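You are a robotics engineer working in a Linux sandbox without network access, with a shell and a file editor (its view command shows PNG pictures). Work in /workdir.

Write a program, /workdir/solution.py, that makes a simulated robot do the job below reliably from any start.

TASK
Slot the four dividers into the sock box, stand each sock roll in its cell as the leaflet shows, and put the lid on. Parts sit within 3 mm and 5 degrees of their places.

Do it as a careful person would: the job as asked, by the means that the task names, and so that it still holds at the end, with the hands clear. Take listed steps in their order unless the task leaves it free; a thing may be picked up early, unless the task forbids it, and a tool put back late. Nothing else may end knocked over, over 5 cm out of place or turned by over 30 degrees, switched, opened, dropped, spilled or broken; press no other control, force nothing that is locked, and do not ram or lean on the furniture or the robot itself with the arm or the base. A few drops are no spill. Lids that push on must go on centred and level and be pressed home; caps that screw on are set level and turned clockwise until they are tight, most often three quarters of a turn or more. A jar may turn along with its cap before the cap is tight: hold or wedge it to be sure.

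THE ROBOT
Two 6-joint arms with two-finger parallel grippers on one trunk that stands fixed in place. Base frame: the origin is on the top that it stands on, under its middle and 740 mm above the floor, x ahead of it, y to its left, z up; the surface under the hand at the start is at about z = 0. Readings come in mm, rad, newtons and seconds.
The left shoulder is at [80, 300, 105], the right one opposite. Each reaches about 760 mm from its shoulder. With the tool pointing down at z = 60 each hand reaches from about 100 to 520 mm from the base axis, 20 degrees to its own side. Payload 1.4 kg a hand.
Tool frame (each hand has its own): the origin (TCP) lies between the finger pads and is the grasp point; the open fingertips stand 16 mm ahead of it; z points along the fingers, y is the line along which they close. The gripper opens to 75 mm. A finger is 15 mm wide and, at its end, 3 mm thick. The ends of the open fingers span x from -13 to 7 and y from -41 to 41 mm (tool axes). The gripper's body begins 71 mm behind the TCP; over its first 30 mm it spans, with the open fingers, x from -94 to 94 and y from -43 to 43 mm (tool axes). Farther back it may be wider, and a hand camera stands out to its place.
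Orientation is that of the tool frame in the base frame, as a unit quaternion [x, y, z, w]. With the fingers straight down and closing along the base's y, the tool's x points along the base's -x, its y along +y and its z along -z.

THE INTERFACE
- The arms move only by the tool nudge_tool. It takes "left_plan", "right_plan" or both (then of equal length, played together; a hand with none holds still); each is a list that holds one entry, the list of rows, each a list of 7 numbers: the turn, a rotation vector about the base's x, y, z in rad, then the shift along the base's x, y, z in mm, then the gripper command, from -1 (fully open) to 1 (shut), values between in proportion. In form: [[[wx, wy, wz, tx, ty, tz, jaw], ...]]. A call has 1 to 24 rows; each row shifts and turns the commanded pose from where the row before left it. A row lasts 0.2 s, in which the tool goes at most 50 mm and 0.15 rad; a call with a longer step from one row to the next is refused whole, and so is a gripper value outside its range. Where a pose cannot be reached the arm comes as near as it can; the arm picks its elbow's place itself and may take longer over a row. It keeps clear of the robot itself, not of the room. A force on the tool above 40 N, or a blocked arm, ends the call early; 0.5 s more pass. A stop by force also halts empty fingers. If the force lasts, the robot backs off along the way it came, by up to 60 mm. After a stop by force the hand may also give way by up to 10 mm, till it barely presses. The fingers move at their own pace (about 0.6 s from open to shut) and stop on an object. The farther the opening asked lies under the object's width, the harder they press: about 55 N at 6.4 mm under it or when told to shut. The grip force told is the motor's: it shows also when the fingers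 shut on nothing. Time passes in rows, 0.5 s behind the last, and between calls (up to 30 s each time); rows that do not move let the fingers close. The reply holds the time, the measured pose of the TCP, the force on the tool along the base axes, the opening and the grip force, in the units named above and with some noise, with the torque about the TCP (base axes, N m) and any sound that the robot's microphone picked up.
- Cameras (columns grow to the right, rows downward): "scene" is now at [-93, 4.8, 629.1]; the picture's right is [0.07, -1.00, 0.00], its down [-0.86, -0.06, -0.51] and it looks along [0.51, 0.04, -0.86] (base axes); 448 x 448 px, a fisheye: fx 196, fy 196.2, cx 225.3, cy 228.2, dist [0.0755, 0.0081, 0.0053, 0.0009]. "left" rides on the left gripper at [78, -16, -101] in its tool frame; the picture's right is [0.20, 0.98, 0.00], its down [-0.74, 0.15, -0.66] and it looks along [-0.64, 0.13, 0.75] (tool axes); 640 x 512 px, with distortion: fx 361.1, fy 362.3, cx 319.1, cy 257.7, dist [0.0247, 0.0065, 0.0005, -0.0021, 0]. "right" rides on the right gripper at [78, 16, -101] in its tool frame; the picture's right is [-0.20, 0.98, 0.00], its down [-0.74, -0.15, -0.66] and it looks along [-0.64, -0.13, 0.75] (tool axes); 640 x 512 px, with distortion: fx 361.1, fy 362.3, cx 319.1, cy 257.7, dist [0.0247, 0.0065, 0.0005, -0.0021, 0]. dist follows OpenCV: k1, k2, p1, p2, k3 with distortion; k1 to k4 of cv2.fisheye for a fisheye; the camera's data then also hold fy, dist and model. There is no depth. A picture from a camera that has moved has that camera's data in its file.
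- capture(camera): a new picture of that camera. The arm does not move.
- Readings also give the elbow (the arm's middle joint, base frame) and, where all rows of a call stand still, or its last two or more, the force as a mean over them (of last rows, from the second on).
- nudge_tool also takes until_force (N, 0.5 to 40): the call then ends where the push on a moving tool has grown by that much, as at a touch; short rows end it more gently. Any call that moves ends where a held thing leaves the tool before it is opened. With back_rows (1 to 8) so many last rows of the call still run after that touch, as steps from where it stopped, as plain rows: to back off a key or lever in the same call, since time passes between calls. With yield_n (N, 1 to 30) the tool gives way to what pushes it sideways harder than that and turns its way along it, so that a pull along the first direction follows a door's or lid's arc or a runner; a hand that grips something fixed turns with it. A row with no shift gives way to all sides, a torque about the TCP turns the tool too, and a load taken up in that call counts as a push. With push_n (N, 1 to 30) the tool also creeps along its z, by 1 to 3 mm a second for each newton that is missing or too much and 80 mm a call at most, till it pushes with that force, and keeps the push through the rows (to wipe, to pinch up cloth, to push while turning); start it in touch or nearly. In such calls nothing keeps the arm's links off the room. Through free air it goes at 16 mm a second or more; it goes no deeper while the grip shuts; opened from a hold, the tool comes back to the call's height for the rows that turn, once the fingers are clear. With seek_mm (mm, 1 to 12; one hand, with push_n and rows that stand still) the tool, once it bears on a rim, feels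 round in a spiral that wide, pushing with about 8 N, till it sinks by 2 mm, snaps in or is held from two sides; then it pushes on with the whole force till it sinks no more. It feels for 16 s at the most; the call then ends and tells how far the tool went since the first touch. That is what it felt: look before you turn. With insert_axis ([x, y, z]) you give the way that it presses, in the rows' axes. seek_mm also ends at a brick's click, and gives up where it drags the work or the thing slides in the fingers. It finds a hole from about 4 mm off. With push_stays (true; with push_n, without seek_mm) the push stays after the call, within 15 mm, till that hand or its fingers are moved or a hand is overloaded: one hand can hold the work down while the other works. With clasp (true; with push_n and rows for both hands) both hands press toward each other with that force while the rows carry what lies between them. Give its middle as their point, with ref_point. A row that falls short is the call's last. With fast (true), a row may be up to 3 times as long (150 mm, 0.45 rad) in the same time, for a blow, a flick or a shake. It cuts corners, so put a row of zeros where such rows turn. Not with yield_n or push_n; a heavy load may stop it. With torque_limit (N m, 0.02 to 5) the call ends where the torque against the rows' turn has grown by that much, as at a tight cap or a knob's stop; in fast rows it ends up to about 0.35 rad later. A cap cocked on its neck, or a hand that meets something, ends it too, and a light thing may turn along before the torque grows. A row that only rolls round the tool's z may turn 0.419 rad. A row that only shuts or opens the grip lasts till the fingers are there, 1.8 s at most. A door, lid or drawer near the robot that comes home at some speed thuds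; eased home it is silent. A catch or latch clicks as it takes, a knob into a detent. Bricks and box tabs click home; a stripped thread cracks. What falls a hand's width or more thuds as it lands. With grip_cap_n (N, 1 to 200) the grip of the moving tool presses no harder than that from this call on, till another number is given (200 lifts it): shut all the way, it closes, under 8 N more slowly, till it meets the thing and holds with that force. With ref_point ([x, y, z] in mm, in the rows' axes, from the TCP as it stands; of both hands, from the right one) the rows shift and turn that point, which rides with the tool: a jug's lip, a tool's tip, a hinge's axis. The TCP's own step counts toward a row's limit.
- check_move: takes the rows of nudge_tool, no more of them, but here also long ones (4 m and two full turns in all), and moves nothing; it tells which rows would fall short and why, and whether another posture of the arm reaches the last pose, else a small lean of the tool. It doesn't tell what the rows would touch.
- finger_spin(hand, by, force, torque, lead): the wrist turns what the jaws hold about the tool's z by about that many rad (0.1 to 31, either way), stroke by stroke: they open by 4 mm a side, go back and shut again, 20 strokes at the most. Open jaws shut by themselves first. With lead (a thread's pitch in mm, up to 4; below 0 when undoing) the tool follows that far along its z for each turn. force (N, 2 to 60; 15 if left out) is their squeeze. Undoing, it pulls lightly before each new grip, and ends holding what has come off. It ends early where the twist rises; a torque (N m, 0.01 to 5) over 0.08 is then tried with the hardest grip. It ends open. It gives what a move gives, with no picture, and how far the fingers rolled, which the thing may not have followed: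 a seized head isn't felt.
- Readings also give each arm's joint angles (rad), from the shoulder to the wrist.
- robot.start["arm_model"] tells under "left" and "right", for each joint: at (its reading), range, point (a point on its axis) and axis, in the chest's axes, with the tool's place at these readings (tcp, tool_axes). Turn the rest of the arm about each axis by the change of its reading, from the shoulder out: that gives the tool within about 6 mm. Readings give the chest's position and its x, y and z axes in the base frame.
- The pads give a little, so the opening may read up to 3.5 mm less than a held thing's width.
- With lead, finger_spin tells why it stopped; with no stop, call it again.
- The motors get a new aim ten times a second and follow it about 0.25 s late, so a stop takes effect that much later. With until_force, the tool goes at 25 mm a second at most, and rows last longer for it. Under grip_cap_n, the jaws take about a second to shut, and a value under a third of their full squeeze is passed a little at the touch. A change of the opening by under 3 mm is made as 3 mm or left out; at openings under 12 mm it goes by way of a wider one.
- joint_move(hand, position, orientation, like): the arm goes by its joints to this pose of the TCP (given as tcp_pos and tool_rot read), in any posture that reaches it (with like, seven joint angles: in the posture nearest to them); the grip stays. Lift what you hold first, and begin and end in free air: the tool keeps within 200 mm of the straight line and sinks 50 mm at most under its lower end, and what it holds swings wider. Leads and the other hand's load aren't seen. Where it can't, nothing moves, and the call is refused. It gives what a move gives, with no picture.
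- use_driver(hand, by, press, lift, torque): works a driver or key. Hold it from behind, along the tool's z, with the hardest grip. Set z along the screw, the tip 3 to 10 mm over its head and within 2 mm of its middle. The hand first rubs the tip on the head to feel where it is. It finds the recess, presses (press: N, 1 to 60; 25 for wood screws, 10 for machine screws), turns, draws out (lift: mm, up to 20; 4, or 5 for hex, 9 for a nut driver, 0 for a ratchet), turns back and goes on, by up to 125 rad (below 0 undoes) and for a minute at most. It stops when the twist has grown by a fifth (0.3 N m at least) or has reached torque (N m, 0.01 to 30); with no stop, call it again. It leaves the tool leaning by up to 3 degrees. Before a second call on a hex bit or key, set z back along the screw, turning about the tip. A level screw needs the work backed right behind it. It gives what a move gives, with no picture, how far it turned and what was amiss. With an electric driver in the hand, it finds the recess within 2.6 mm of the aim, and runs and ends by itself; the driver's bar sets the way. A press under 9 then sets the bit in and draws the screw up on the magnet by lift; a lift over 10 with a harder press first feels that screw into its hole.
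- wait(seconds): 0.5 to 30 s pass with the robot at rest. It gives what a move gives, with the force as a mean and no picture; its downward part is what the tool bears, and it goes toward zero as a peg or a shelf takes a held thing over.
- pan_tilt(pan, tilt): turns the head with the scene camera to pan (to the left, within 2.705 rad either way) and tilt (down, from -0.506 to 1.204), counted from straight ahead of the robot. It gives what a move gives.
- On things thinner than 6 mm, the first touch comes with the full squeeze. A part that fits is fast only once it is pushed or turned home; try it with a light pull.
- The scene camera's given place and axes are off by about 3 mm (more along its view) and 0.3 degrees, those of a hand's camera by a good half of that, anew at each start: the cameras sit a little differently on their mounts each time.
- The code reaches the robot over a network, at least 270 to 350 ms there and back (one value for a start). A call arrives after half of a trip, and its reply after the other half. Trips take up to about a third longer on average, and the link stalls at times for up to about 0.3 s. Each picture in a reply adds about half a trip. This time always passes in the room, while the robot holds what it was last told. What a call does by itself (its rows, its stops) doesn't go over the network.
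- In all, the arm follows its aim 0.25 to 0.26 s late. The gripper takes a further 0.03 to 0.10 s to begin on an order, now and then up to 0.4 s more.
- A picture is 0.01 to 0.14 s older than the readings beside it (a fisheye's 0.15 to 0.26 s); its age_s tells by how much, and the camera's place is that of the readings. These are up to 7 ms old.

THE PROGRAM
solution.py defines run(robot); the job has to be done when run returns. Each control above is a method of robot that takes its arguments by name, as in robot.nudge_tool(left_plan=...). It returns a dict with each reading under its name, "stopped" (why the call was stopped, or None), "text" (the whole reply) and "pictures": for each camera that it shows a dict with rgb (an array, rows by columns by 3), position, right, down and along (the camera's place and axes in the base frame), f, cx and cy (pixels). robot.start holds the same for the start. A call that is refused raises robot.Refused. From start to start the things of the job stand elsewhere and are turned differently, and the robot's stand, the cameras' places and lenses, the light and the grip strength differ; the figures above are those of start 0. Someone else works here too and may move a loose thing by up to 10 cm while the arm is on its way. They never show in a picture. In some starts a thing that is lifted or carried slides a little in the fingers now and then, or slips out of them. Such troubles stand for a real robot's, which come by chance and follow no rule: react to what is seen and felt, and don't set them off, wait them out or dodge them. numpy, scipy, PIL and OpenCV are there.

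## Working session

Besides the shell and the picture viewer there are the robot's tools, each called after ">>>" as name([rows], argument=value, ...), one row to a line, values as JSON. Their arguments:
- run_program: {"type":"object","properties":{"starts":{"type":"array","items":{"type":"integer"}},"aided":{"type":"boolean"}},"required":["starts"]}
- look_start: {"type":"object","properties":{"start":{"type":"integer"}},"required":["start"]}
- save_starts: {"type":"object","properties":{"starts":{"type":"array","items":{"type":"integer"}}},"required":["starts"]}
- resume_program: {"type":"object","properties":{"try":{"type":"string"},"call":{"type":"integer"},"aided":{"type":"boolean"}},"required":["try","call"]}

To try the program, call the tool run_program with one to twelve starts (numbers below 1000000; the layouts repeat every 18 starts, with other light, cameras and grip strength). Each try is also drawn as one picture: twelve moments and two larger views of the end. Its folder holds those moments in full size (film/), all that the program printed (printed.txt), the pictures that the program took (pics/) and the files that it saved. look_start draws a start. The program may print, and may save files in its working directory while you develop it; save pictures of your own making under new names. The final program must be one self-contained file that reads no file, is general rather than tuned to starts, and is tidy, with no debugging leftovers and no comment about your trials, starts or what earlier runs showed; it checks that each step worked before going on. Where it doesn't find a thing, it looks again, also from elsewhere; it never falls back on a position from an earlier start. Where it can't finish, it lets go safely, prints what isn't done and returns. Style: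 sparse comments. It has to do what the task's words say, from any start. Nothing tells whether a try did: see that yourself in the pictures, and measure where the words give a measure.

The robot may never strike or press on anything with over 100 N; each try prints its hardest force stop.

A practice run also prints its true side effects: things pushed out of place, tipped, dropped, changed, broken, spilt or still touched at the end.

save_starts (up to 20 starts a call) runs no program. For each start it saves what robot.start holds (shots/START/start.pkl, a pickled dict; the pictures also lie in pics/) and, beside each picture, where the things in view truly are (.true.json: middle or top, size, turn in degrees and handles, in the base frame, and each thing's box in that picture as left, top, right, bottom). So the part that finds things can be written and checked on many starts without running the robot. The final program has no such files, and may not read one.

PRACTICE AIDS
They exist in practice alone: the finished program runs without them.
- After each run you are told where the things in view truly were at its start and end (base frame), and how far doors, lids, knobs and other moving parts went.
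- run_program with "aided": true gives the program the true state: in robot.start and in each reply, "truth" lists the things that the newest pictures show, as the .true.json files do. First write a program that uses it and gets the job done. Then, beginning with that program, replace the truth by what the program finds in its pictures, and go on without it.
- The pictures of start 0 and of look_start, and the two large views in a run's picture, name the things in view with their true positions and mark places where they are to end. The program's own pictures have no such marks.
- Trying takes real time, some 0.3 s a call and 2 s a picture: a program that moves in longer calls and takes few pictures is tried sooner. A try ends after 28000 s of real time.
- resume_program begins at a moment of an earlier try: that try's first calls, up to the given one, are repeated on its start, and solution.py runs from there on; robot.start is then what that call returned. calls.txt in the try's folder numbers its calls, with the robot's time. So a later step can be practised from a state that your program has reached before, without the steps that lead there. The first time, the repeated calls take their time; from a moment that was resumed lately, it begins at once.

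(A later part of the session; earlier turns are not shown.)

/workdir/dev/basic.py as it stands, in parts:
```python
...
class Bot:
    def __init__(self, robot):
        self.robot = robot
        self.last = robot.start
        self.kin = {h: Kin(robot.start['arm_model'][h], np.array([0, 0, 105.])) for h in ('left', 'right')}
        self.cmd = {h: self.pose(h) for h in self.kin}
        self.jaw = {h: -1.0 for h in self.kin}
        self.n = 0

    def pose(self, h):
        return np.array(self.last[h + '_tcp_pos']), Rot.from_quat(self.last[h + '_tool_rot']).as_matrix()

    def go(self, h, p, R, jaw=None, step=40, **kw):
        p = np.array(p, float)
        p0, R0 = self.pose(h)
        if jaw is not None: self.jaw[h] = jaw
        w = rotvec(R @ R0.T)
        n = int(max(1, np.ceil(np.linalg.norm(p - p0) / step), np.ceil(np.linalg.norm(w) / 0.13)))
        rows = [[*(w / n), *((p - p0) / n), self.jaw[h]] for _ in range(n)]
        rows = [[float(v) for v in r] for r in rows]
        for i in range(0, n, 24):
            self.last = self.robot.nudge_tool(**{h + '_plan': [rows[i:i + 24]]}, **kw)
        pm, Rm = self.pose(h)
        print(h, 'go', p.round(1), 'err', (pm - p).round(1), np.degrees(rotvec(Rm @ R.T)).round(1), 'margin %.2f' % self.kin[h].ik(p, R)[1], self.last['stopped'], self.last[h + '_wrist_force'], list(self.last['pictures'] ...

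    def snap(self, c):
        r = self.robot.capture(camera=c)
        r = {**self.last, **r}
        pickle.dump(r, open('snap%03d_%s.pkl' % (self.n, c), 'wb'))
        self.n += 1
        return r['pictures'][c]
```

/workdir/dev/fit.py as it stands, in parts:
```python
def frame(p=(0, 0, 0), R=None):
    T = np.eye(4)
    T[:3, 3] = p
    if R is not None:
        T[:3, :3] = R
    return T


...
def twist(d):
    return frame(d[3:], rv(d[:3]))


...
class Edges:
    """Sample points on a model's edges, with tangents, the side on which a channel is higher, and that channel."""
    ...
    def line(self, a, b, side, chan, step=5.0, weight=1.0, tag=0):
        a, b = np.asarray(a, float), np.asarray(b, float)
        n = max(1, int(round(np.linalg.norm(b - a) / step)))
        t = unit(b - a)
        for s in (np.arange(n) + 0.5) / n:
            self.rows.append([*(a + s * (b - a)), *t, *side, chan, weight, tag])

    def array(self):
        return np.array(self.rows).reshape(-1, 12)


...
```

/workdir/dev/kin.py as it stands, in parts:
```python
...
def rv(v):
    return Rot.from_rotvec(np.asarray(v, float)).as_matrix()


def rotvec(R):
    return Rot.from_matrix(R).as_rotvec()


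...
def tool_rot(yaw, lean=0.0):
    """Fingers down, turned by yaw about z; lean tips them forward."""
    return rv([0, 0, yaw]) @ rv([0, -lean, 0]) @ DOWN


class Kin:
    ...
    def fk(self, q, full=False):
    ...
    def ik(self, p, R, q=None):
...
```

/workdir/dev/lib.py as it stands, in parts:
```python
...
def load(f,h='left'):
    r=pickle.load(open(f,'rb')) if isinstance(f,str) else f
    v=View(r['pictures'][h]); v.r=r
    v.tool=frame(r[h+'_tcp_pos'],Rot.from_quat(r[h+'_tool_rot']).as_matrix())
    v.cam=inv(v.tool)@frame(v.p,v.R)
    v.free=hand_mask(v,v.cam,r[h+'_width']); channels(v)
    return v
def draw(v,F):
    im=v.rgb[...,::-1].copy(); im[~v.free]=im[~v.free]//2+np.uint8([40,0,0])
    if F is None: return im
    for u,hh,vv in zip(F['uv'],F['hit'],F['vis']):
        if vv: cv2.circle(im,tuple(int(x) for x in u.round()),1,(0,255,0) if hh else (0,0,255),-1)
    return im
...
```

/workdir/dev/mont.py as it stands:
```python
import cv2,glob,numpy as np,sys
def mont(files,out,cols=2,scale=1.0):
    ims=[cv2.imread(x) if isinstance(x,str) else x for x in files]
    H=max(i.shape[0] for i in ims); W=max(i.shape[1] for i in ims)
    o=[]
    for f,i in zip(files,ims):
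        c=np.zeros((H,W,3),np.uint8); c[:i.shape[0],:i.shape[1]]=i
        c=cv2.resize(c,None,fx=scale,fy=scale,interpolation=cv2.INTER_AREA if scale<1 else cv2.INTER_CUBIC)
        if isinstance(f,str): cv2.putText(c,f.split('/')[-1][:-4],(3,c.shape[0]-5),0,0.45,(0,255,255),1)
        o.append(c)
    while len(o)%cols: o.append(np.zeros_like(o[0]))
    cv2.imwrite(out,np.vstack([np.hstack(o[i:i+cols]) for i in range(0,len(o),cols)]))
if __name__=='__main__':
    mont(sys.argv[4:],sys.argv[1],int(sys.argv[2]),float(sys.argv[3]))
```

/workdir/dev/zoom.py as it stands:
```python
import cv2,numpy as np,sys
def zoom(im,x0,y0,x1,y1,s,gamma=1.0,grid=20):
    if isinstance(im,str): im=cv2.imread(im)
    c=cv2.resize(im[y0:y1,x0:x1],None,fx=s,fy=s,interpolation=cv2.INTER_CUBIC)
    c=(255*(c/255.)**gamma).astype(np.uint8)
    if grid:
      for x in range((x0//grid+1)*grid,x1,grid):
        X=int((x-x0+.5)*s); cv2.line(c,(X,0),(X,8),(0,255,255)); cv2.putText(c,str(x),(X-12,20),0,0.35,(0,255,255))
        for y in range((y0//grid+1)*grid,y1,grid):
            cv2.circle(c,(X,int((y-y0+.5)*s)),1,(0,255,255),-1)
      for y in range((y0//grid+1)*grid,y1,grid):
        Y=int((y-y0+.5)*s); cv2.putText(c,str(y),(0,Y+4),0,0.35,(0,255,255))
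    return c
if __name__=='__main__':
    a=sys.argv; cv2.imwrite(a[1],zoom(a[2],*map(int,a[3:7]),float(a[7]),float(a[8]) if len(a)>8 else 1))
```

View /workdir/pics/a.png

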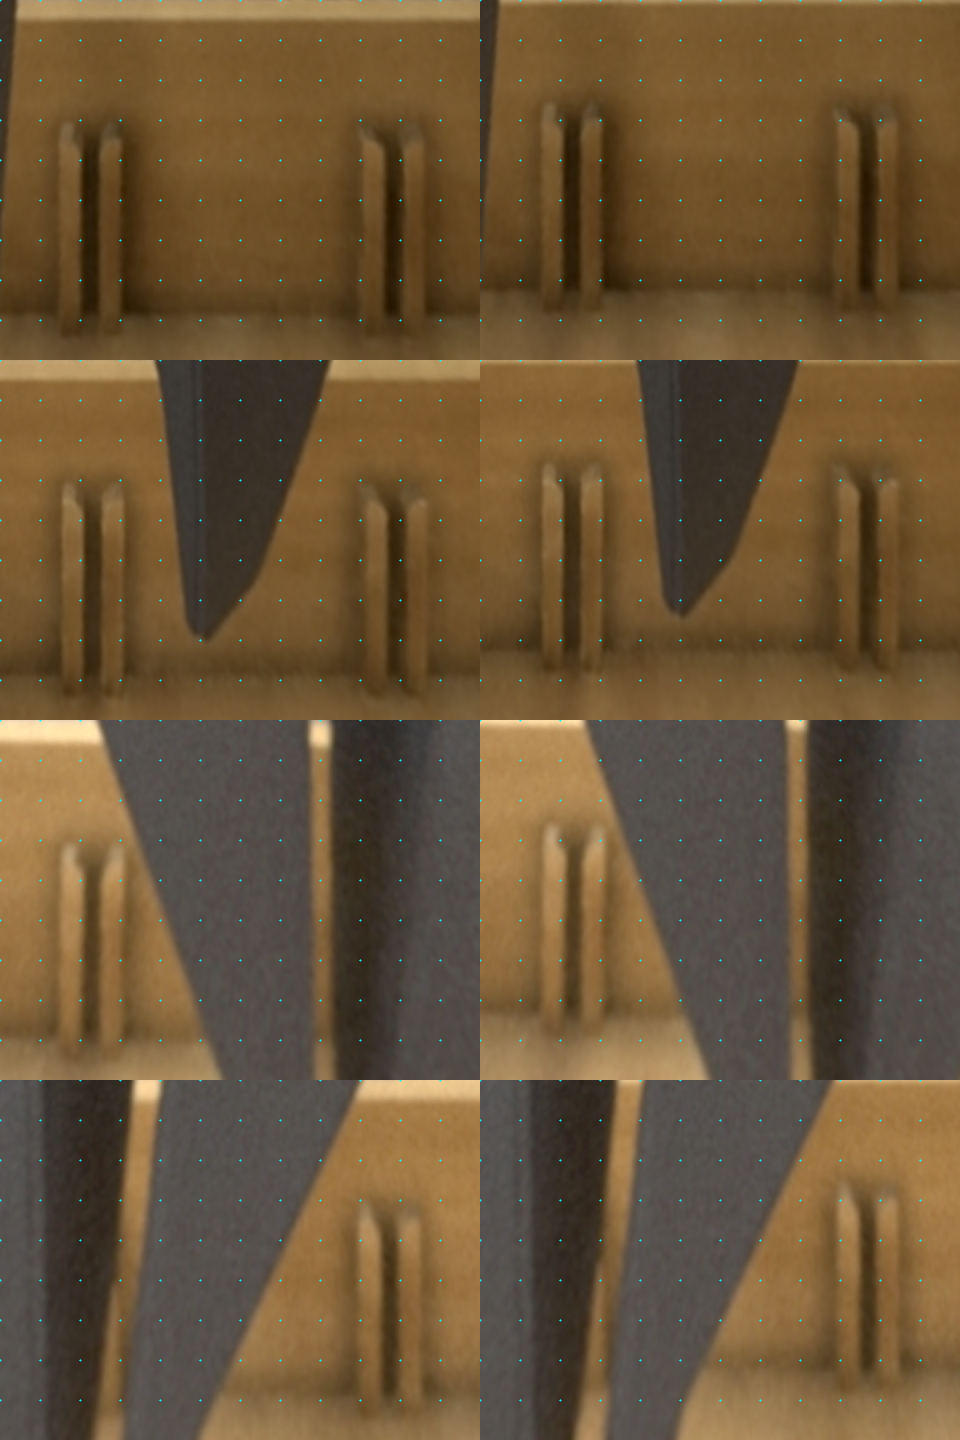

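```bash
cd /workdir && python3 - <<'EOF'
s=open('dev/basic.py').read()
s=s.replace("p0, R0 = self.pose(h)\n","p0, R0 = self.cmd[h]\n        self.cmd[h] = (p, R)\n")
s=s.replace("        print(h, 'go'","        self.log.append((h, p, R, {k: v for k, v in self.last.items() if k != 'truth'}))\n        pickle.dump(self.log, open('log.pkl', 'wb'))\n        if self.loud: print(h, 'go'")
s=s.replace("self.n = 0","self.n = 0; self.log = []; self.loud = True")
open('dev/basic.py','w').write(s)
EOF
cat > dev/ex3.py <<'EOF'
def run(robot):
    b = Bot(robot); b.loud = False
    D = np.radians
    box = [t for t in robot.start['truth'] if t['name'] == 'sock box'][0]['centre']
    rng = np.random.default_rng(1)
    K = b.kin['left']
    n = 0
    while n < 30:
        yaw = rng.choice([-90, -45, 0, 45, 90]) + rng.normal() * 8
        az = np.arctan2(box[1] - 300, box[0] - 60)
        p = np.array([box[0], box[1], 150]) + rng.normal(size=3) * [25, 25, 12] - 25 * np.array([np.cos(D(yaw)), np.sin(D(yaw)), 0])
        R = rv(np.array([np.sin(az), -np.cos(az), 0]) * D(rng.uniform(0, 20))) @ tool_rot(D(yaw))
        if K.ik(p, R)[1] < 0.08 or p[2] < 130: continue
        b.go('left', p, R, jaw=0.9); b.snap('left'); n += 1
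        if n % 3 == 0:
            for k in range(3):
                p = p + rng.normal(size=3) * 1.5; R = rv(rng.normal(size=3) * 0.01) @ R
                b.go('left', p, R)
            b.snap('left')
    b.loud = True
    b.go('left', [300, 200, 200], tool_rot(D(0), D(15)), jaw=0.0)
    b.go('left', [250, 60, 170], tool_rot(D(0), D(0)))
    b.go('right', [250, -200, 220], tool_rot(D(45), D(30)))
    b.go('right', [230, -130, 260], tool_rot(D(80), D(45))); b.snap('right')
    b.go('left', [250, 60, 170], tool_rot(D(-90), D(0))); b.snap('right')
    b.go('right', [150, -130, 200], tool_rot(D(90), D(20)));
    b.go('right', [100, -130, 180], tool_rot(D(140), D(10))); b.snap('right')
EOF
cat dev/kin.py dev/basic.py dev/ex3.py > solution.py
cat > dev/reach.py <<'EOF'
import sys,pickle; sys.path.insert(0,'/workdir/dev')
from kin import *
s=pickle.load(open('/workdir/shots/0/start.pkl','rb'))
K=Kin(s['arm_model']['left'],np.array([0,0,105.]))
for z in (25,55,110,150):
  print('z',z,[(lean,max(r for r in range(300,800,5) if K.ik(np.array([60+r,300,z]),tool_rot(0,np.radians(lean)))[1]>0.02)) for lean in range(0,75,5)])
EOF
python3 dev/reach.py
```

```text
z 25 [(0, 460), (5, 485), (10, 505), (15, 530), (20, 550), (25, 570), (30, 595), (35, 615), (40, 640), (45, 660), (50, 680), (55, 700), (60, 715), (65, 730), (70, 745)]
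z 55 [(0, 445), (5, 470), (10, 495), (15, 515), (20, 540), (25, 560), (30, 585), (35, 605), (40, 630), (45, 650), (50, 670), (55, 690), (60, 710), (65, 725), (70, 740)]
z 110 [(0, 395), (5, 430), (10, 460), (15, 490), (20, 515), (25, 535), (30, 560), (35, 585), (40, 610), (45, 630), (50, 655), (55, 675), (60, 695), (65, 715), (70, 730)]
z 150 [(0, 335), (5, 385), (10, 425), (15, 460), (20, 485), (25, 515), (30, 540), (35, 565), (40, 585), (45, 610), (50, 635), (55, 660), (60, 680), (65, 700), (70, 720)]
```

>>> run_program(starts=[3,10], aided=true)

```text
start 3: the program ran to its end; ended at 148 s after 110 calls; force stops 0; side effects: none; picture: runs/006_start3/film.png
truly, at the start (base frame, mm): long divider middle [169.0, 473.0, 24.0], turned -90.0 degrees; short divider middle [194.0, 490.0, 32.0], turned -90.0 degrees; long divider middle [347.0, 468.0, 24.0], turned -99.0 degrees; short divider middle [228.0, 490.0, 32.0], turned -90.0 degrees; black sock roll middle [142.0, -233.0, 32.0], turned 60.0 degrees; grey sock roll middle [340.0, -40.0, 32.0], turned -101.0 degrees; white sock roll middle [313.0, -194.0, 32.0], turned 42.0 degrees; blue sock roll middle [100.0, -55.0, 32.0], turned 4.0 degrees; green sock roll middle [467.0, -193.0, 32.0], turned 29.0 degrees; teal sock roll middle [432.0, -93.0, 32.0], turned 108.0 degrees; red sock roll middle [275.0, -359.0, 32.0], turned -62.0 degrees; yellow sock roll middle [143.0, 26.0, 32.0], turned -142.0 degrees; pink sock roll middle [249.0, -66.0, 32.0], turned 58.0 degrees; sock box lid middle [568.0, 528.0, 18.0], turned -112.0 degrees; sock box middle [325.0, 180.0, 40.0], turned -90.0 degrees; leaflet middle [659.0, 101.0, 133.0], turned -89.0 degrees
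truly, at the end (base frame, mm): long divider middle [169.0, 473.0, 24.0], turned -90.0 degrees; short divider middle [194.0, 490.0, 32.0], turned -90.0 degrees; long divider middle [347.0, 468.0, 24.0], turned -99.0 degrees; short divider middle [228.0, 490.0, 32.0], turned -90.0 degrees; grey sock roll middle [340.0, -40.0, 32.0], turned -101.0 degrees; white sock roll middle [313.0, -194.0, 32.0], turned 42.0 degrees; blue sock roll middle [100.0, -55.0, 32.0], turned 4.0 degrees; green sock roll middle [467.0, -193.0, 32.0], turned 29.0 degrees; teal sock roll middle [432.0, -93.0, 32.0], turned 108.0 degrees; red sock roll middle [275.0, -359.0, 32.0], turned -62.0 degrees; yellow sock roll middle [143.0, 26.0, 32.0], turned -142.0 degrees; pink sock roll middle [249.0, -66.0, 32.0], turned 58.0 degrees; sock box lid middle [568.0, 528.0, 18.0], turned -112.0 degrees; sock box middle [325.0, 180.0, 40.0], turned -90.0 degrees; leaflet middle [659.0, 101.0, 133.0], turned -89.0 degrees
left go [300. 200. 200.] err [-9.6  0.5 -6.1] [-3.8  0.3 13.2] margin 0.14 None [1.5, -2.0, 1.8] [] t 132.7
left go [250.  60. 170.] err [-9.7  2.8 -6.2] [ 0.2 -0.8 14.2] margin 0.01 None [-4.5, 3.8, -3.7] [] t 134.3
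right go [ 250. -200.  220.] err [-1.3 -1.2 -1.6] [-0.3  0.5 -0.9] margin 0.26 None [1.4, 0.0, 3.4] [] t 136.8
right go [ 230. -130.  260.] err [ 1.1 -2.8 -2.3] [-0.8  0.2 -1.6] margin 0.25 None [-1.2, -2.0, -4.2] [] t 138.8
left go [250.  60. 170.] err [-13.8   0.7  -6.9] [ 0.6 -0.1 17. ] margin -0.00 None [5.0, -6.5, 3.1] [] t 142.8
right go [ 150. -130.  200.] err [-2.4  5.2  0.7] [1.3 0.4 1.4] margin 0.14 None [0.3, 0.3, 1.7] [] t 144.9
right go [ 100. -130.  180.] err [-0.1  1.9  1. ] [ 0.6  0.5 -1.5] margin 0.01 None [1.1, -0.2, 2.2] [] t 147.2

start 10: the program ran to its end; ended at 140 s after 110 calls; force stops 0; side effects: none; picture: runs/006_start10/film.png
truly, at the start (base frame, mm): long divider middle [330.0, 601.0, 24.0], turned -84.0 degrees; short divider middle [194.0, 590.0, 32.0], turned -90.0 degrees; long divider middle [296.0, 590.0, 32.0], turned -90.0 degrees; short divider middle [228.0, 590.0, 32.0], turned -90.0 degrees; black sock roll middle [172.0, 91.0, 32.0], turned 50.0 degrees; grey sock roll middle [272.0, -90.0, 32.0], turned 95.0 degrees; white sock roll middle [435.0, -2.0, 32.0], turned 104.0 degrees; blue sock roll middle [200.0, -3.0, 32.0], turned -44.0 degrees; green sock roll middle [348.0, -252.0, 32.0], turned 132.0 degrees; teal sock roll middle [332.0, 36.0, 32.0], turned 160.0 degrees; red sock roll middle [497.0, 181.0, 32.0], turned -23.0 degrees; yellow sock roll middle [474.0, -131.0, 32.0], turned -42.0 degrees; pink sock roll middle [63.0, -155.0, 32.0], turned 103.0 degrees; sock box lid middle [536.0, 694.0, 18.0], turned 162.0 degrees; sock box middle [325.0, 280.0, 40.0], turned -90.0 degrees; leaflet middle [675.0, 229.0, 133.0], turned -88.0 degrees
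truly, at the end (base frame, mm): long divider middle [330.0, 601.0, 24.0], turned -84.0 degrees; short divider middle [194.0, 590.0, 32.0], turned -90.0 degrees; long divider middle [296.0, 590.0, 32.0], turned -90.0 degrees; short divider middle [228.0, 590.0, 32.0], turned -90.0 degrees; black sock roll middle [172.0, 91.0, 32.0], turned 50.0 degrees; grey sock roll middle [272.0, -90.0, 32.0], turned 95.0 degrees; white sock roll middle [435.0, -2.0, 32.0], turned 104.0 degrees; blue sock roll middle [200.0, -3.0, 32.0], turned -44.0 degrees; green sock roll middle [348.0, -252.0, 32.0], turned 132.0 degrees; teal sock roll middle [332.0, 36.0, 32.0], turned 160.0 degrees; red sock roll middle [497.0, 181.0, 32.0], turned -23.0 degrees; yellow sock roll middle [474.0, -131.0, 32.0], turned -42.0 degrees; pink sock roll middle [63.0, -155.0, 32.0], turned 103.0 degrees; sock box lid middle [536.0, 694.0, 18.0], turned 162.0 degrees; sock box middle [325.0, 280.0, 40.0], turned -90.0 degrees; leaflet middle [675.0, 229.0, 133.0], turned -88.0 degrees
left go [300. 200. 200.] err [-20.6 -20.   24.9] [ 20.5  -1.  -45.3] margin 0.14 None [-2.2, 4.0, -4.0] [] t 125.9
left go [250.  60. 170.] err [ 27.  112.7  51.6] [ 14.5 -14.6 -47.3] margin 0.01 None [-2.3, 3.8, -4.7] [] t 127.0
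right go [ 250. -200.  220.] err [ 1.1 -0.3 -0.7] [ 0.   0.3 -1. ] margin 0.26 None [1.6, 0.9, 3.0] [] t 129.4
right go [ 230. -130.  260.] err [ 3.  -2.4 -0.8] [-0.4  0.3 -1.5] margin 0.25 None [-1.7, -0.9, -3.9] [] t 131.4
left go [250.  60. 170.] err [ 28.9 113.8  50.6] [-13.9 -14.9 -44.8] margin -0.00 None [-1.3, -0.5, -3.9] [] t 135.3
right go [ 150. -130.  200.] err [0.7 4.2 2.8] [1.5 0.3 1.4] margin 0.14 None [-1.0, -1.2, -1.6] [] t 137.4
right go [ 100. -130.  180.] err [-0.5  2.8  0.5] [ 0.6  0.6 -1.2] margin 0.01 None [0.8, 0.6, 2.0] [] t 139.6
```

```bash
cd /workdir; cat > dev/t5.py <<'EOF'
exec(open('/workdir/dev/lib.py').read())
for run,st in (('006_start3',3),('006_start10',10)):
    s=pickle.load(open(f'/workdir/shots/{st}/start.pkl','rb'))
    K=Kin(s['arm_model']['left'],np.array([0,0,105.]))
    L=pickle.load(open(f'/workdir/runs/{run}/log.pkl','rb'))
    qp=K.at; qcp=K.at
    for i,(h,p,R,r) in enumerate(L[:22]):
        q=np.array(r['left_joint angles'])[[0,1,3,4,5,6]]
        qc,m=K.ik(p,R,q)
        pf,Rf=K.fk(q)
        extra=[l for l in r['text'].split('\n') if 'reach' in l or 'near' in l or 'short' in l]
        print(i,'dcmd',(1000*(qc-qcp)).round().astype(int),'lag',(1000*(qc-q)).round().astype(int),'fk',(pf-r['left_tcp_pos']).round(1),r['stopped'] or '',extra or '')
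        qcp=qc
EOF
python3 dev/t5.py; ls runs/006_start3/pics/*right.png; python3 dev/mont.py pics/a.png 2 1 $(ls runs/006_start3/pics/*right.png | tail -3) runs/006_start3/film/11*
```

```text
0 dcmd [ 474 -345  306 -100   18  582] lag [  2  -3   6 -17  10  29] fk [ 0.4  0.3 -0.1]  
1 dcmd [-130 -147  180 -148  -28 -317] lag [ -4  -1   6 -23 -16 -27] fk [ 0.1 -0.3  0.2]  
2 dcmd [  56   75  -75  215   19 1597] lag [ 5  2 -3  7 -6 34] fk [-0.5  0.4 -0.1]  
3 dcmd [ 6 -4  6 -4  2 19] lag [ 2 -2  5  0 -2 12] fk [-0.3  0.2  0.2]  
4 dcmd [ 11   6   6 -16   1  13] lag [ -3   1   6 -11  -1   7] fk [ 0.  -0.5  0.5]  
5 dcmd [-17  10  -4  11 -12 -10] lag [-1  4  0  2 -6 -3] fk [-0.1 -0.3  0. ]  
6 dcmd [  140   -67    54  -172    37 -1260] lag [ -2  -2   2 -12   1 -36] fk [0.2 0.1 0.2]  
7 dcmd [-102   13   12   20  -23  498] lag [ -3   5   4   4 -11  24] fk [ 0.1 -0.   0.1]  
8 dcmd [-135 -236  207  -66  -35  756] lag [  0  -4   2 -13  -7  28] fk [-0.1 -0.1 -0.1]  
9 dcmd [  8 -14  14  -7  16  13] lag [  1   3   0 -13   7   8] fk [-0.  -0.1  0.1]  
10 dcmd [ 5  6 -3  0 -2 -4] lag [  1   8  -3 -11   6   1] fk [0.1 0.2 0.1]  
11 dcmd [ -3   3  -2   7  -5 -19] lag [  0   8  -3  -4   2 -16] fk [0.3 0.1 0.4]  
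12 dcmd [  302   216  -189    16    67 -2709] lag [  0 -12  13  -9   9 -39] fk [ 0.   0.1 -0.3]  
13 dcmd [  15 -138   61   21   15  699] lag [-3 -4  8  3  9 23] fk [-0.   0.3  0.1]  
14 dcmd [-217  256 -220  183  -60 -325] lag [-10   1   1  27 -17 -46] fk [ 0.2  0.4 -0.1]  
15 dcmd [ 11 -14  16 -18  20   8] lag [ -1  -5   8 -15   9  -7] fk [0.  0.3 0.1]  
16 dcmd [  1   8 -11   8 -10   1] lag [-2 -4 10 -6  0 -7] fk [0.1 0.1 0.4]  
17 dcmd [-10 -14  11 -14  -1   8] lag [ -3 -10  12 -16  -1  -1] fk [0.4 0.2 0. ]  
18 dcmd [  74   35  -45   56   -5 -732] lag [ -7   4  -3   8  -4 -40] fk [ 0.1 -0.2 -0.2]  
19 dcmd [ -57 -213  286 -233   -1  826] lag [ -4  -5  10 -21   0  27] fk [ 0.2 -0.  -0. ]  
20 dcmd [ -33   85  -61  -20   -7 2147] lag [ -2  -6   9 -15   3  30] fk [-0.1 -0.1 -0.4]  
21 dcmd [ 2 -3  3 -8  2 -2] lag [  0  -2   2 -14   2  -3] fk [-0.1  0.3 -0.6]  
0 dcmd [ 176 -467  429 -101   23  279] lag [  5 -10   6 -13  12  33] fk [ 0.2 -0.1 -0.5]  
1 dcmd [-145 -102  124 -138  -26 -332] lag [ -2  -9   4 -19 -11 -36] fk [ 0.1 -0.3  0.2]  
2 dcmd [  14   65  -59  210    9 1556] lag [  1   2  -4  11 -10  22] fk [ 0.   0.4 -0.1]  
3 dcmd [ 5 -6  7 -4  1 18] lag [ 4 -4  1  0 -5 18] fk [-0.5 -0.3  0. ]  
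4 dcmd [ 15   1  11 -16  -1  17] lag [  4  -3  10 -12  -6  16] fk [-0.2 -0.   0.4]  
5 dcmd [-15  17  -9  12  -5  -9] lag [-4  3 -1  2 -9  5] fk [-0.4 -0.3 -0.2]  
6 dcmd [  184  -119    89  -158    42 -1217] lag [  6   1   1 -11   3 -27] fk [-0.   0.   0.1]  
7 dcmd [-121   46  -19   15  -29  480] lag [ 3  3 -2  3 -7 30] fk [-0.1  0.2 -0.1]  
8 dcmd [-200 -183  140  -50  -50  692] lag [  5   0   5 -17  -6  31] fk [-0.1  0.2  0.1]  
9 dcmd [  2 -17  15 -10  11   9] lag [  9  -1   1 -15   5  17] fk [-0.1  0.4 -0. ]  
10 dcmd [ 8  3 -1  1  0 -2] lag [ 11   3   0 -11   5  12] fk [0.2 0.3 0.2]  
11 dcmd [ -3   4  -2   7  -2 -20] lag [10  2 -2 -4  4 -6] fk [ 0.1 -0.3  0.1]  
12 dcmd [ 161  259 -244  249   34  341] lag [ 8  7 -7 23  5 36] fk [-0.6 -0.1  0.2]  
13 dcmd [ 234 -146  183 -252   55 3324] lag [ 260 -103  136 -248   78 3114] fk [-0.2  0.3 -0.3]  ['left hand out of reach, approached as far as the arm can: row 3 (row 3: joint 6 at its end (1 is at the shoulder); short by 1.0 mm and 0.14 rad)']
14 dcmd [  -16  -135    32    47     9 -5615] lag [  244  -234   162  -201    89 -2513] fk [-0.2  0.2 -0.2]  ['left hand out of reach, approached as far as the arm can: row 1 (row 1: joint 6 at its end (1 is at the shoulder); short by 8.0 mm and 0.105 rad)']
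15 dcmd [ 3  6 -8 11  3  5] lag [  250  -228   158  -192    93 -2510] fk [ 0.1 -0.2 -0.2]  
16 dcmd [-16  -6  -4   2 -25  -9] lag [  243  -231   153  -191    87 -2520] fk [ 0.2 -0.2  0. ]  
17 dcmd [ 8 -7  9  0 12 12] lag [  252  -229   154  -191   101 -2505] fk [-0.3  0.1  0. ]  
18 dcmd [-113  362 -185   16  -46   26] lag [  140   114   -20  -177    53 -2481] fk [ 0.3 -0.1  0.6]  ['left hand out of reach, approached as far as the arm can: row 1 (row 1: joint 6 at its end (1 is at the shoulder); short by 26.0 mm and 0.105 rad)']
19 dcmd [ -21  -49  -54  143   -5 5211] lag [ 170  -82  126 -111   13 3285] fk [-0.   0.1 -0. ]  ['left hand out of reach, approached as far as the arm can: row 5 (row 5: joint 4 at its end (1 is at the shoulder); short by 3.0 mm and 0.052 rad)']
20 dcmd [  -81  -188   243  -216    -2 -5480] lag [  152    62    -7  -179    74 -2742] fk [-0.2  0.2 -0.1]  ['left hand out of reach, approached as far as the arm can: row 6 (row 6: joint 6 at its end (1 is at the shoulder); short by 6.0 mm and 0.122 rad)']
21 dcmd [ 12  32 -11   5   4   1] lag [  152    66   -13  -172    78 -2745] fk [-0.2  0.  -0.1]  
runs/006_start3/pics/000_right.png
runs/006_start3/pics/125_right.png
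runs/006_start3/pics/128_right.png
runs/006_start3/pics/131_right.png
```

View /workdir/pics/a.png

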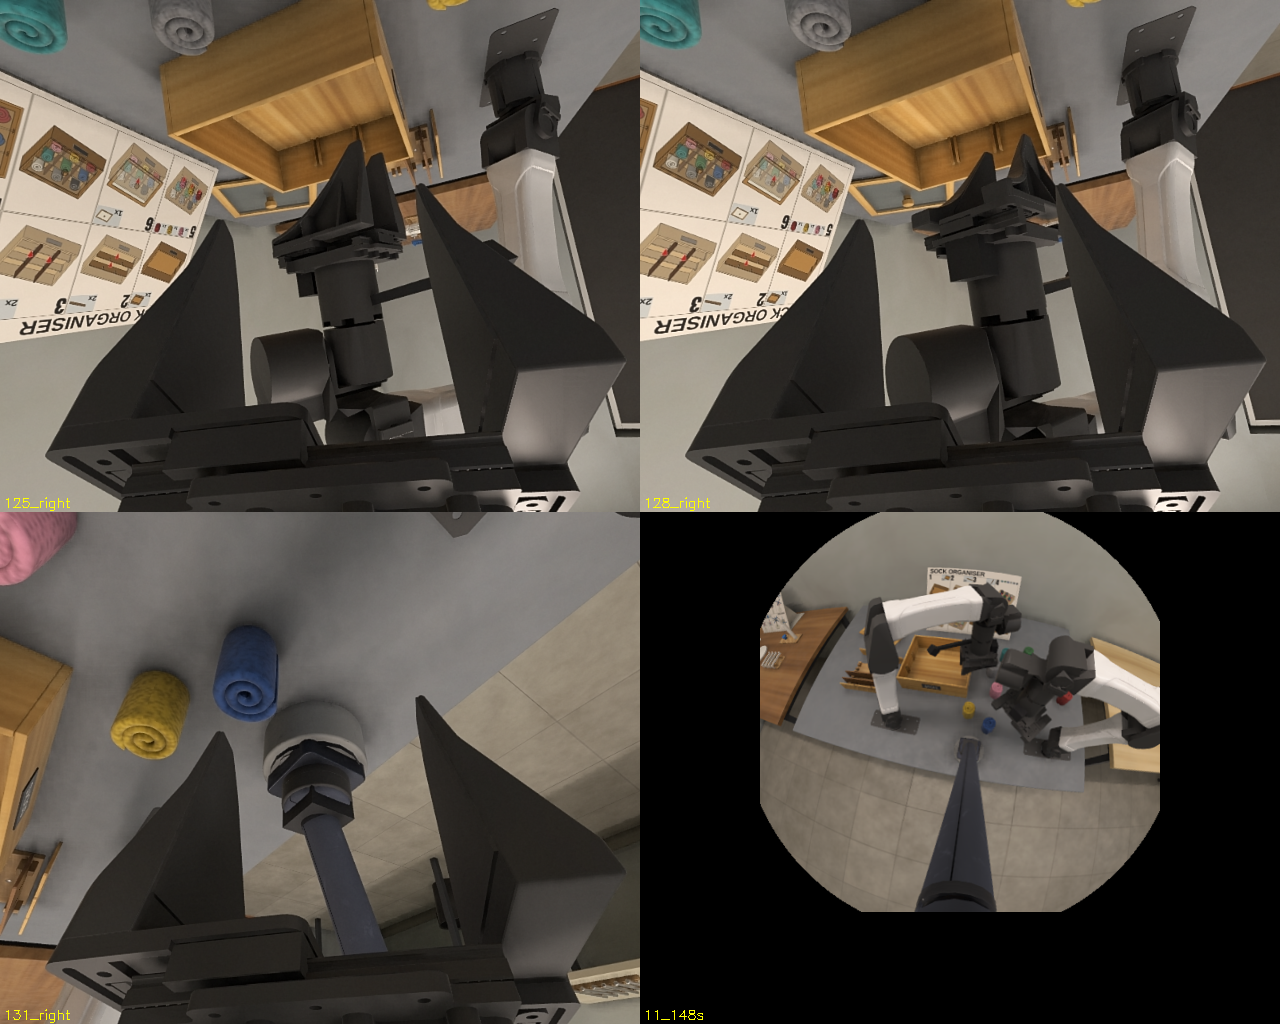

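```bash
cd /workdir; cat >> dev/lib.py <<'EOF'
def box_model(eye,W=7.0):
    e=Edges()
    for k,(a,b) in enumerate(((116,137),(137,116))):
        for s in (1,-1):
            u,t=np.eye(3)[k]*s,np.eye(3)[1-k]; z=np.array([0,0,80.])
            e.line(u*a-t*(b-3)+z,u*a+t*(b-3)+z,-u,0 if eye@u<a else 1,tag=1)
            e.line(u*(a-W)-t*(b-10)+z,u*(a-W)+t*(b-10)+z,u,1,tag=2)
    return e.array()
def boxfit(v,B):
    T0=inv(v.tool@v.cam)@B
    c=v.tool[:3,3]-B[:3,3]; A=np.eye(6); A[3:,:3]=np.cross(c,np.eye(3)).T
    C=A@np.diag(np.r_[[np.radians(2.5)]*3,[6.]*3]**2)@A.T
    return fit(v,box_model,T0,C)
EOF
cat > dev/t6.py <<'EOF'
exec(open('/workdir/dev/lib.py').read())
res={}
for run,st,by,N in (('006_start3',3,180,40),('006_start10',10,280,17)):
    s=pickle.load(open(f'/workdir/shots/{st}/start.pkl','rb'))
    K=Kin(s['arm_model']['left'],np.array([0,0,105.]))
    res[st]=[]
    for i,f in enumerate(sorted(glob.glob(f'/workdir/runs/{run}/snap*left*'))[:N]):
        v=load(f); B=frame([325,by,0]); F=boxfit(v,B)
        if F is None: continue
        true=B@inv(F['T'])@inv(v.cam)
        q=np.array(v.r['left_joint angles'])[[0,1,3,4,5,6]]
        q=K.ik(v.tool[:3,3],v.tool[:3,:3],q)[0]
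        qt=K.ik(true[:3,3],true[:3,:3],q)[0]
        res[st].append((q,v.tool,v.cam,F['T'],F['C'],B,F['share'],F['hits']))
        if i<24: print(i,'q',q.round(2),'dp',(true[:3,3]-v.tool[:3,3]).round(1),'dr',np.degrees(rotvec(true[:3,:3]@v.tool[:3,:3].T)).round(1),'dq',(1000*(qt-q)).round().astype(int),F['hits'],'%.2f'%F['share'])
pickle.dump(res,open('/workdir/dev/cal.pkl','wb'))
EOF
python3 dev/t6.py
```

```text
0 q [0.48 0.09 1.57 1.34 1.57 0.57] dp [-1.2  1.6 -1.4] dr [1.1 1.  1.2] dq [ 1 13 -9 20 12 22] 157 0.99
1 q [ 0.35 -0.06  1.75  1.2   1.57  0.31] dp [-1.4  1.2 -1.3] dr [0.9 1.1 1.3] dq [ 2 14 -9 20 14 23] 171 0.99
2 q [0.4  0.01 1.69 1.38 1.58 1.84] dp [ 1.6  5.2 -1.6] dr [1.1 1.  1.5] dq [-11  15 -13  22  12  16] 180 1.00
3 q [0.41 0.03 1.69 1.38 1.57 1.9 ] dp [ 0.8  3.4 -1.6] dr [1.2 0.9 1.2] dq [ -4  15 -13  21  13  17] 178 0.99
4 q [ 0.55 -0.04  1.74  1.22  1.6   0.67] dp [ 0.2  2.3 -2.2] dr [1.3 0.9 1.5] dq [  0  17 -10  19  17  24] 149 0.87
5 q [ 0.45 -0.03  1.75  1.23  1.59  1.11] dp [ 0.4  1.7 -1.8] dr [1.1 0.9 1.3] dq [  1  16 -12  19  15  21] 169 0.87
6 q [ 0.31 -0.26  1.96  1.18  1.55  1.86] dp [ 1.4  3.2 -2.5] dr [0.7 1.6 1.2] dq [ -8  24 -17  23   6  12] 162 1.00
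7 q [ 0.32 -0.27  1.98  1.17  1.55  1.9 ] dp [ 1.8  3.9 -2.2] dr [0.6 1.7 1.4] dq [-12  25 -19  25   4  12] 162 1.00
8 q [ 0.62 -0.04  1.77  1.19  1.61 -0.79] dp [-0.1  7.3 -0.5] dr [1.3 1.7 1.6] dq [-20  21 -21  37   2   7] 157 0.93
9 q [ 0.64 -0.19  1.84  1.2   1.62 -0.15] dp [-0.8  5.8 -0.6] dr [0.9 1.2 1. ] dq [-16   9  -8  24   1   0] 164 0.94
10 q [ 0.43  0.07  1.62  1.36  1.59 -0.41] dp [-2.3  0.7 -0.1] dr [1.4 0.6 1.5] dq [ 9 11 -8 17 21 34] 158 0.88
11 q [ 0.43  0.06  1.63  1.38  1.58 -0.44] dp [-2.3  1.3 -0.4] dr [1.2 0.9 1.2] dq [ 4 13 -9 20 13 24] 148 0.83
12 q [ 0.5   0.08  1.6   1.41  1.58 -1.13] dp [-0.2  5.6 -0.2] dr [1.2 1.4 1.6] dq [-13  22 -21  30   8  15] 178 1.00
13 q [ 0.44 -0.12  1.87  1.2   1.57 -0.37] dp [-1.9  1.7 -0.5] dr [1.2 1.  1.2] dq [  4  15 -10  21  15  23] 162 0.83
14 q [ 0.41 -0.04  1.81  1.18  1.57  1.77] dp [ 1.8  0.  -2.4] dr [1.  1.4 1.5] dq [  4  28 -25  26  11  29] 164 1.00
15 q [ 0.4  -0.05  1.82  1.16  1.56  1.8 ] dp [ 1.5  0.  -2.5] dr [1.  1.3 1.3] dq [  5  27 -23  25  12  25] 159 1.00
16 q [ 0.59 -0.    1.76  1.26  1.58 -0.83] dp [1.2 9.  0.7] dr [1.4 2.2 1.6] dq [-31  30 -33  48  -1  -3] 154 0.97
17 q [ 0.36 -0.07  1.76  1.38  1.57  1.88] dp [ 1.4  4.3 -1.8] dr [1.  1.  1.5] dq [ -9  16 -12  19  11  17] 176 1.00
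18 q [ 0.39 -0.    1.73  1.3   1.57  1.49] dp [ 3.7  0.6 -0.7] dr [1.1 2.1 1.6] dq [ -3  45 -47  43   6  25] 171 0.97
19 q [0.38 0.   1.73 1.28 1.55 1.43] dp [ 2.5 -0.9 -0.8] dr [1.1 2.1 1.3] dq [  3  42 -44  41   7  25] 172 0.97
20 q [0.32 0.02 1.68 1.25 1.55 0.92] dp [-1.2  1.9 -1.2] dr [0.6 1.  1.1] dq [-2  9 -7 18  8 16] 132 0.99
21 q [ 0.43 -0.04  1.77  1.31  1.56 -0.04] dp [-1.4  1.8 -0.2] dr [1.2 0.9 1.6] dq [ 1 13 -9 19 15 28] 180 0.87
22 q [0.38 0.09 1.66 1.22 1.55 1.76] dp [ 0.2  3.8 -2.2] dr [0.9 0.9 1.5] dq [-5  9 -6 18 12 19] 139 1.00
23 q [0.37 0.09 1.67 1.2  1.55 1.77] dp [-0.6  2.9 -2.1] dr [1.  0.9 1.3] dq [ 1  8 -7 19 15 21] 139 1.00
0 q [ 0.17 -0.02  1.69  1.34  1.57  0.26] dp [ 3.1 -0.9 -1.8] dr [ 1.6 -2.6 -3.3] dq [ 27 -24  28 -45  31 -35] 168 0.98
1 q [ 0.04 -0.12  1.82  1.21  1.57 -0.  ] dp [ 3.1  0.3 -0.6] dr [ 2.2 -2.3 -2.6] dq [ 26 -25  27 -41  35 -29] 155 0.92
2 q [ 0.05 -0.07  1.77  1.39  1.58  1.5 ] dp [ 1.8  4.6 -2.2] dr [ 1.6 -1.6 -3.3] dq [ -1 -10  15 -32  26 -60] 175 0.99
3 q [ 0.06 -0.06  1.78  1.39  1.57  1.54] dp [ 0.4  2.9 -2.1] dr [ 1.5 -1.7 -3.5] dq [  5 -15  19 -32  25 -57] 179 1.00
4 q [ 0.23 -0.18  1.86  1.24  1.61  0.36] dp [ 3.3 -0.3 -0.7] dr [ 1.5 -2.9 -2.6] dq [ 26 -26  25 -43  32 -28] 155 0.90
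5 q [ 0.12 -0.13  1.85  1.25  1.58  0.78] dp [ 1.4  1.6 -1.3] dr [ 1.8 -2.6 -3.6] dq [ 17 -27  27 -42  26 -51] 144 0.82
6 q [-0.09 -0.31  1.98  1.22  1.53  1.47] dp [ 1.1  3.2 -0.3] dr [ 2.4 -1.  -3.2] dq [  6  -3   0 -17  26 -59] 160 0.99
7 q [-0.09 -0.33  2.    1.2   1.53  1.49] dp [1.8 3.8 0. ] dr [ 2.3 -1.  -2.8] dq [  2  -1  -2 -17  24 -55] 158 0.98
8 q [ 0.08 -0.07  1.76  1.42  1.57  1.79] dp [-2.1  0.3 -1.9] dr [ 1.3 -3.  -3.3] dq [ 13 -45  48 -54  24 -47] 175 0.98
9 q [ 0.06 -0.11  1.8   1.44  1.55  2.04] dp [-3.1  0.  -1.9] dr [ 1.3 -2.8 -3.6] dq [ 13 -44  46 -48  25 -52] 186 0.96
10 q [ 0.06 -0.11  1.81  1.44  1.55  2.05] dp [-3.  -0.3 -2.1] dr [ 1.4 -2.8 -3.6] dq [ 14 -44  47 -49  25 -49] 187 0.96
11 q [ 0.05 -0.12  1.81  1.44  1.53  2.05] dp [-3.   0.3 -2.2] dr [ 1.3 -2.8 -3.4] dq [ 11 -44  47 -48  23 -50] 192 0.98
12 q [ 0.04 -0.11  1.8   1.44  1.53  2.05] dp [-3.4 -0.7 -2. ] dr [ 1.3 -2.9 -3.6] dq [ 14 -46  48 -49  24 -50] 190 0.96
13 q [-0.    0.04  1.6   1.52  1.56  1.5 ] dp [-1.4  0.8 -3.1] dr [ 1.3 -2.4 -3.5] dq [ 12 -35  44 -51  23 -49] 180 1.00
14 q [-0.07 -0.29  1.98  1.37  1.5   2.04] dp [-3.   2.  -1.8] dr [ 1.4 -2.5 -3.3] dq [ -4 -40  37 -38  15 -63] 126 1.00
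15 q [-0.07 -0.27  1.98  1.37  1.5   2.05] dp [-2.4  2.9 -1.6] dr [ 1.  -2.2 -3. ] dq [-11 -34  33 -35  10 -64] 116 1.00
16 q [-0.2  -0.25  1.89  1.43  1.5   1.8 ] dp [-3.9  1.6 -2.3] dr [ 1.9 -2.5 -3.2] dq [  1 -45  43 -42  18 -58] 160 1.00
```

```bash
cd /workdir; cat > dev/t7.py <<'EOF'
exec(open('/workdir/dev/lib.py').read())
from scipy.optimize import least_squares
res=pickle.load(open('/workdir/dev/cal.pkl','rb'))
for st in (3,10):
    s=pickle.load(open(f'/workdir/shots/{st}/start.pkl','rb'))
    K=Kin(s['arm_model']['left'],np.array([0,0,105.]))
    D=res[st]
    if st==10: D=D[:13]
    # last direction per joint
    prev=K.at; sg=np.zeros(6); S=[]
    for d in D:
        dq=d[0]-prev; sg=np.clip(sg+dq/0.004,-1,1); S.append(sg.copy()); prev=d[0]
    def errs(x,back):
        out=[];wh=[]
        for d,sg in zip(D,S):
            q,tool,cam,T,C,B=d[:6]
            qq=q+x[:6]+(x[12:18]*sg if back else 0)
            Tt=frame(*K.fk(qq))@twist(x[6:12])
            meas=B@inv(T)@inv(cam)
            e=np.r_[rotvec(meas[:3,:3]@Tt[:3,:3].T),meas[:3,3]-Tt[:3,3]]
            out.append(e)
        return np.array(out)
    sc=np.r_[[0.004]*3,[1.]*3]
    pr=np.r_[[0.05]*6,[0.003]*3,[1.5]*3,[0.01]*6]
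    for back in (0,1):
        r=least_squares(lambda x:np.r_[(errs(x,back)/sc).ravel(),x/pr],np.zeros(18),x_scale=pr)
        e=errs(r.x,back); e[:,:3]=np.degrees(e[:,:3])
        print(st,back,'off',r.x[:6]*1000,'mount',np.degrees(r.x[6:9]),r.x[9:12],'back',r.x[12:]*1000,'rms',e.std(0))
    if st==3: print(e[:24])
    d=D[2]; c=d[1][:3,3]-d[5][:3,3]; A=np.eye(6); A[3:,:3]=-np.cross(c,np.eye(3)).T
    sd=np.sqrt(np.diag(A@d[4]@A.T)); print('fit sd',np.degrees(sd[:3]),sd[3:])
EOF
python3 dev/t7.py
```

```text
3 0 off [ -3.19  16.84 -11.41  19.71  11.38  19.63] mount [-0.03  0.02  0.  ] [ 0.4  -0.53 -0.3 ] back [0. 0. 0. 0. 0. 0.] rms [0.12 0.39 0.2  1.06 2.03 0.8 ]
3 1 off [ -3.6   16.41 -13.18  21.86  11.51  19.78] mount [-0.01  0.01  0.  ] [ 0.19 -0.76  0.2 ] back [-2.41  0.99  0.92 -0.27  0.4  -0.8 ] rms [0.12 0.39 0.17 0.94 1.88 0.81]
[[-0.03 -0.08 -0.27 -1.3  -0.9  -0.01]
 [ 0.01 -0.11 -0.02 -0.19  0.03 -0.06]
 [ 0.01 -0.08  0.08 -0.46  1.64  0.49]
 [ 0.03 -0.19 -0.21 -1.09 -0.14  0.76]
 [ 0.23 -0.11 -0.09 -0.2  -0.08 -0.84]
 [ 0.09 -0.25  0.01  0.19  0.36  0.18]
 [-0.09  0.31 -0.06  0.62  0.83 -0.59]
 [-0.17  0.39 -0.12  0.42  0.36 -0.25]
 [ 0.08  0.83 -0.05  0.67  3.48  0.75]
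 [-0.18  0.31 -0.62 -0.09  2.86  0.25]
 [ 0.31 -0.48  0.21 -0.56 -0.86  0.61]
 [ 0.06 -0.11 -0.08 -0.09 -0.46  0.14]
 [ 0.03  0.41  0.11  1.1   1.47  0.62]
 [ 0.17 -0.1  -0.04  0.31 -0.11 -0.01]
 [-0.    0.24  0.25  0.51 -2.01  0.02]
 [ 0.04  0.14  0.    0.64 -2.23  0.05]
 [ 0.09  1.34  0.03  2.19  5.24  1.47]
 [ 0.   -0.08  0.32  0.56  1.97 -0.07]
 [ 0.07  0.91  0.07  1.91 -2.3   1.21]
 [ 0.05  0.85 -0.03  1.49 -2.42  1.14]
 [-0.25 -0.24 -0.25 -1.45  0.82  0.59]
 [ 0.06 -0.18  0.08 -0.18 -0.71  0.04]
 [-0.1  -0.3   0.21 -1.04  1.75  0.73]
 [ 0.05 -0.44  0.08 -1.42  0.67  1.31]]
fit sd [0.04 0.36 0.03] [0.93 0.9  0.06]
10 0 off [ 23.03 -34.37  28.97 -36.06  29.19 -38.22] mount [-0.23  0.16  0.01] [-2.76 -0.69  1.7 ] back [0. 0. 0. 0. 0. 0.] rms [0.11 0.56 0.23 1.18 1.33 0.93]
10 1 off [ 23.1  -34.1   26.6  -34.07  27.78 -35.27] mount [-0.28  0.07  0.01] [-3.15 -0.46  2.29] back [-1.11  0.74  0.23 -2.38 -0.59 -3.93] rms [0.09 0.52 0.15 1.3  1.27 0.99]
fit sd [0.04 0.35 0.03] [0.92 1.24 0.11]
```

```bash
cd /workdir; cat >> dev/lib.py <<'EOF'
def box_model(eye,W=7.0,floor=1.0,guide=1.0):
    e=Edges()
    for k,(a,b) in enumerate(((116,137),(137,116))):
        for s in (1,-1):
            u,t=np.eye(3)[k]*s,np.eye(3)[1-k]; z=np.array([0,0,80.]); f=np.array([0,0,7.])
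            e.line(u*a-t*(b-3)+z,u*a+t*(b-3)+z,-u,0 if eye@u<a else 1,tag=1)
            e.line(u*(a-W)-t*(b-10)+z,u*(a-W)+t*(b-10)+z,u,1,tag=2)
            if eye@u<a-W-15:
                for t0,t1 in ([(-120,120)] if k==0 else [(-100,-52),(-22,22),(52,100)]):
                    e.line(u*(a-W)+t*t0+f,u*(a-W)+t*t1+f,-u,1,tag=3,weight=floor)
                if k==1 and eye@u<a-60:
                    for g in (-37,37):
                        for q in (-1,1):
                            e.line(u*124+t*(g+2.3*q)+[0,0,12],u*124+t*(g+2.3*q)+[0,0,50],q*t,1,tag=4 if q*(g-eye[0])<0 else 5,weight=guide)
    E=e.array()
    # hidden behind the nearer walls
    s=(80-E[:,2])/np.maximum(eye[2]-E[:,2],1)
    X=E[:,:3]+s[:,None]*(eye-E[:,:3])
    return E[(E[:,2]>79)|(np.abs(X[:,:2])<[106,127]).all(1)]
EOF
cat > dev/t8.py <<'EOF'
exec(open('/workdir/dev/lib.py').read())
from scipy.optimize import least_squares
for run,st,by,N in (('006_start3',3,180,36),('006_start10',10,280,13),('005_start2',2,280,12)):
    s=pickle.load(open(f'/workdir/shots/{st}/start.pkl','rb'))
    K=Kin(s['arm_model']['left'],np.array([0,0,105.]))
    D=[]; B=frame([325,by,0]); R={}; ims=[]
    prev=K.at; sg=np.zeros(6)
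    for i,f in enumerate(sorted(glob.glob(f'/workdir/runs/{run}/snap*left*'))[:N]):
        v=load(f); F=boxfit(v,B)
        q=np.array(v.r['left_joint angles'])[[0,1,3,4,5,6]]
        q=K.ik(v.tool[:3,3],v.tool[:3,:3],q)[0]
        dq=q-prev; sg=np.clip(sg+dq/0.004,-1,1); prev=q
        if F is None or F['hits']<100: continue
        for t in range(1,6):
            m=F['vis']&(F['E'][:,11]==t); R.setdefault(t,[]).extend(np.where(F['good'][m],F['res'][m],9))
        D.append((q,v.cam,F['T'],F['C'],sg.copy())); ims.append(draw(v,F))
    print({t:'%.2f %.2f %.2f'%((abs(np.array(r))<1).mean(),np.median([x for x in r if abs(x)<2]),np.std([x for x in r if abs(x)<2])) for t,r in R.items()})
    def errs(x,back):
        out=[]
        for q,cam,T,C,sg in D:
            qq=q+x[:6]+(x[12:18]*sg if back else 0)
            Tt=frame(*K.fk(qq))@twist(x[6:12]); meas=B@inv(T)@inv(cam)
            out.append(np.r_[rotvec(meas[:3,:3]@Tt[:3,:3].T),meas[:3,3]-Tt[:3,3]])
        return np.array(out)
    sc=np.r_[[0.002]*3,[0.7]*3]
    pr=np.r_[[0.05]*6,[0.003]*3,[1.5]*3,[0.01]*6]
    for back in (0,1):
        r=least_squares(lambda x:np.r_[(errs(x,back)/sc).ravel(),x/pr],np.zeros(18),x_scale=pr)
        e=errs(r.x,back); e[:,:3]=np.degrees(e[:,:3])
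        print(st,back,'off',r.x[:6]*1000,'mount',np.degrees(r.x[6:9]),r.x[9:12],'back',r.x[12:]*1000,'rms',e.std(0))
    if st==3: mont(ims[:6],'/workdir/pics/a.png',3,0.7)
EOF
python3 dev/t8.py
```

```text
{1: '0.84 0.02 0.42', 2: '0.95 0.04 0.25', 3: '0.53 0.10 0.42', 4: '0.86 0.10 0.44', 5: '0.75 -0.66 0.46'}
3 0 off [ 2.48  3.4   5.22  7.41 17.1  24.94] mount [-0.02  0.15 -0.  ] [-0.7  -0.42 -0.76] back [0. 0. 0. 0. 0. 0.] rms [0.22 0.17 0.19 0.52 1.04 0.64]
3 1 off [ 2.41  3.32  3.6   9.19 17.29 25.22] mount [0.01 0.15 0.  ] [-0.85 -0.55 -0.28] back [-1.6  -1.35 -0.74 -1.13 -0.07 -0.86] rms [0.22 0.14 0.14 0.56 1.   0.64]
{1: '0.90 0.04 0.30', 2: '0.95 0.07 0.26', 3: '0.40 0.18 0.55', 4: '0.88 -0.05 0.57', 5: '0.76 -0.41 0.49'}
10 0 off [ 31.62 -43.74  33.86 -39.65  36.32 -29.8 ] mount [-0.23  0.54  0.01] [-3.51 -0.07  2.71] back [0. 0. 0. 0. 0. 0.] rms [0.19 0.51 0.23 1.17 1.15 1.01]
10 1 off [ 31.65 -44.84  27.06 -32.46  31.64 -26.54] mount [-0.41  0.23  0.  ] [-4.52  0.42  4.9 ] back [-0.89 -2.04 -1.68 -5.86 -0.73 -4.53] rms [0.14 0.39 0.12 1.52 1.16 1.21]
{1: '0.83 0.02 0.36', 2: '0.99 0.02 0.18', 3: '0.46 0.12 0.53', 4: '0.76 0.12 0.54', 5: '0.62 -0.43 0.45'}
2 0 off [ -5.49  29.73 -40.78  41.93  -8.3   27.85] mount [-0.11  0.28 -0.02] [-1.38  1.86  4.15] back [0. 0. 0. 0. 0. 0.] rms [0.15 0.39 0.27 2.38 1.69 1.21]
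2 1 off [ -6.99  31.32 -43.14  46.82  -6.45  27.97] mount [ 0.03  0.21 -0.02] [-1.56  0.91  4.59] back [-2.37  4.01  2.54 -2.63 -2.1  -2.89] rms [0.14 0.32 0.14 2.25 1.47 1.47]
```

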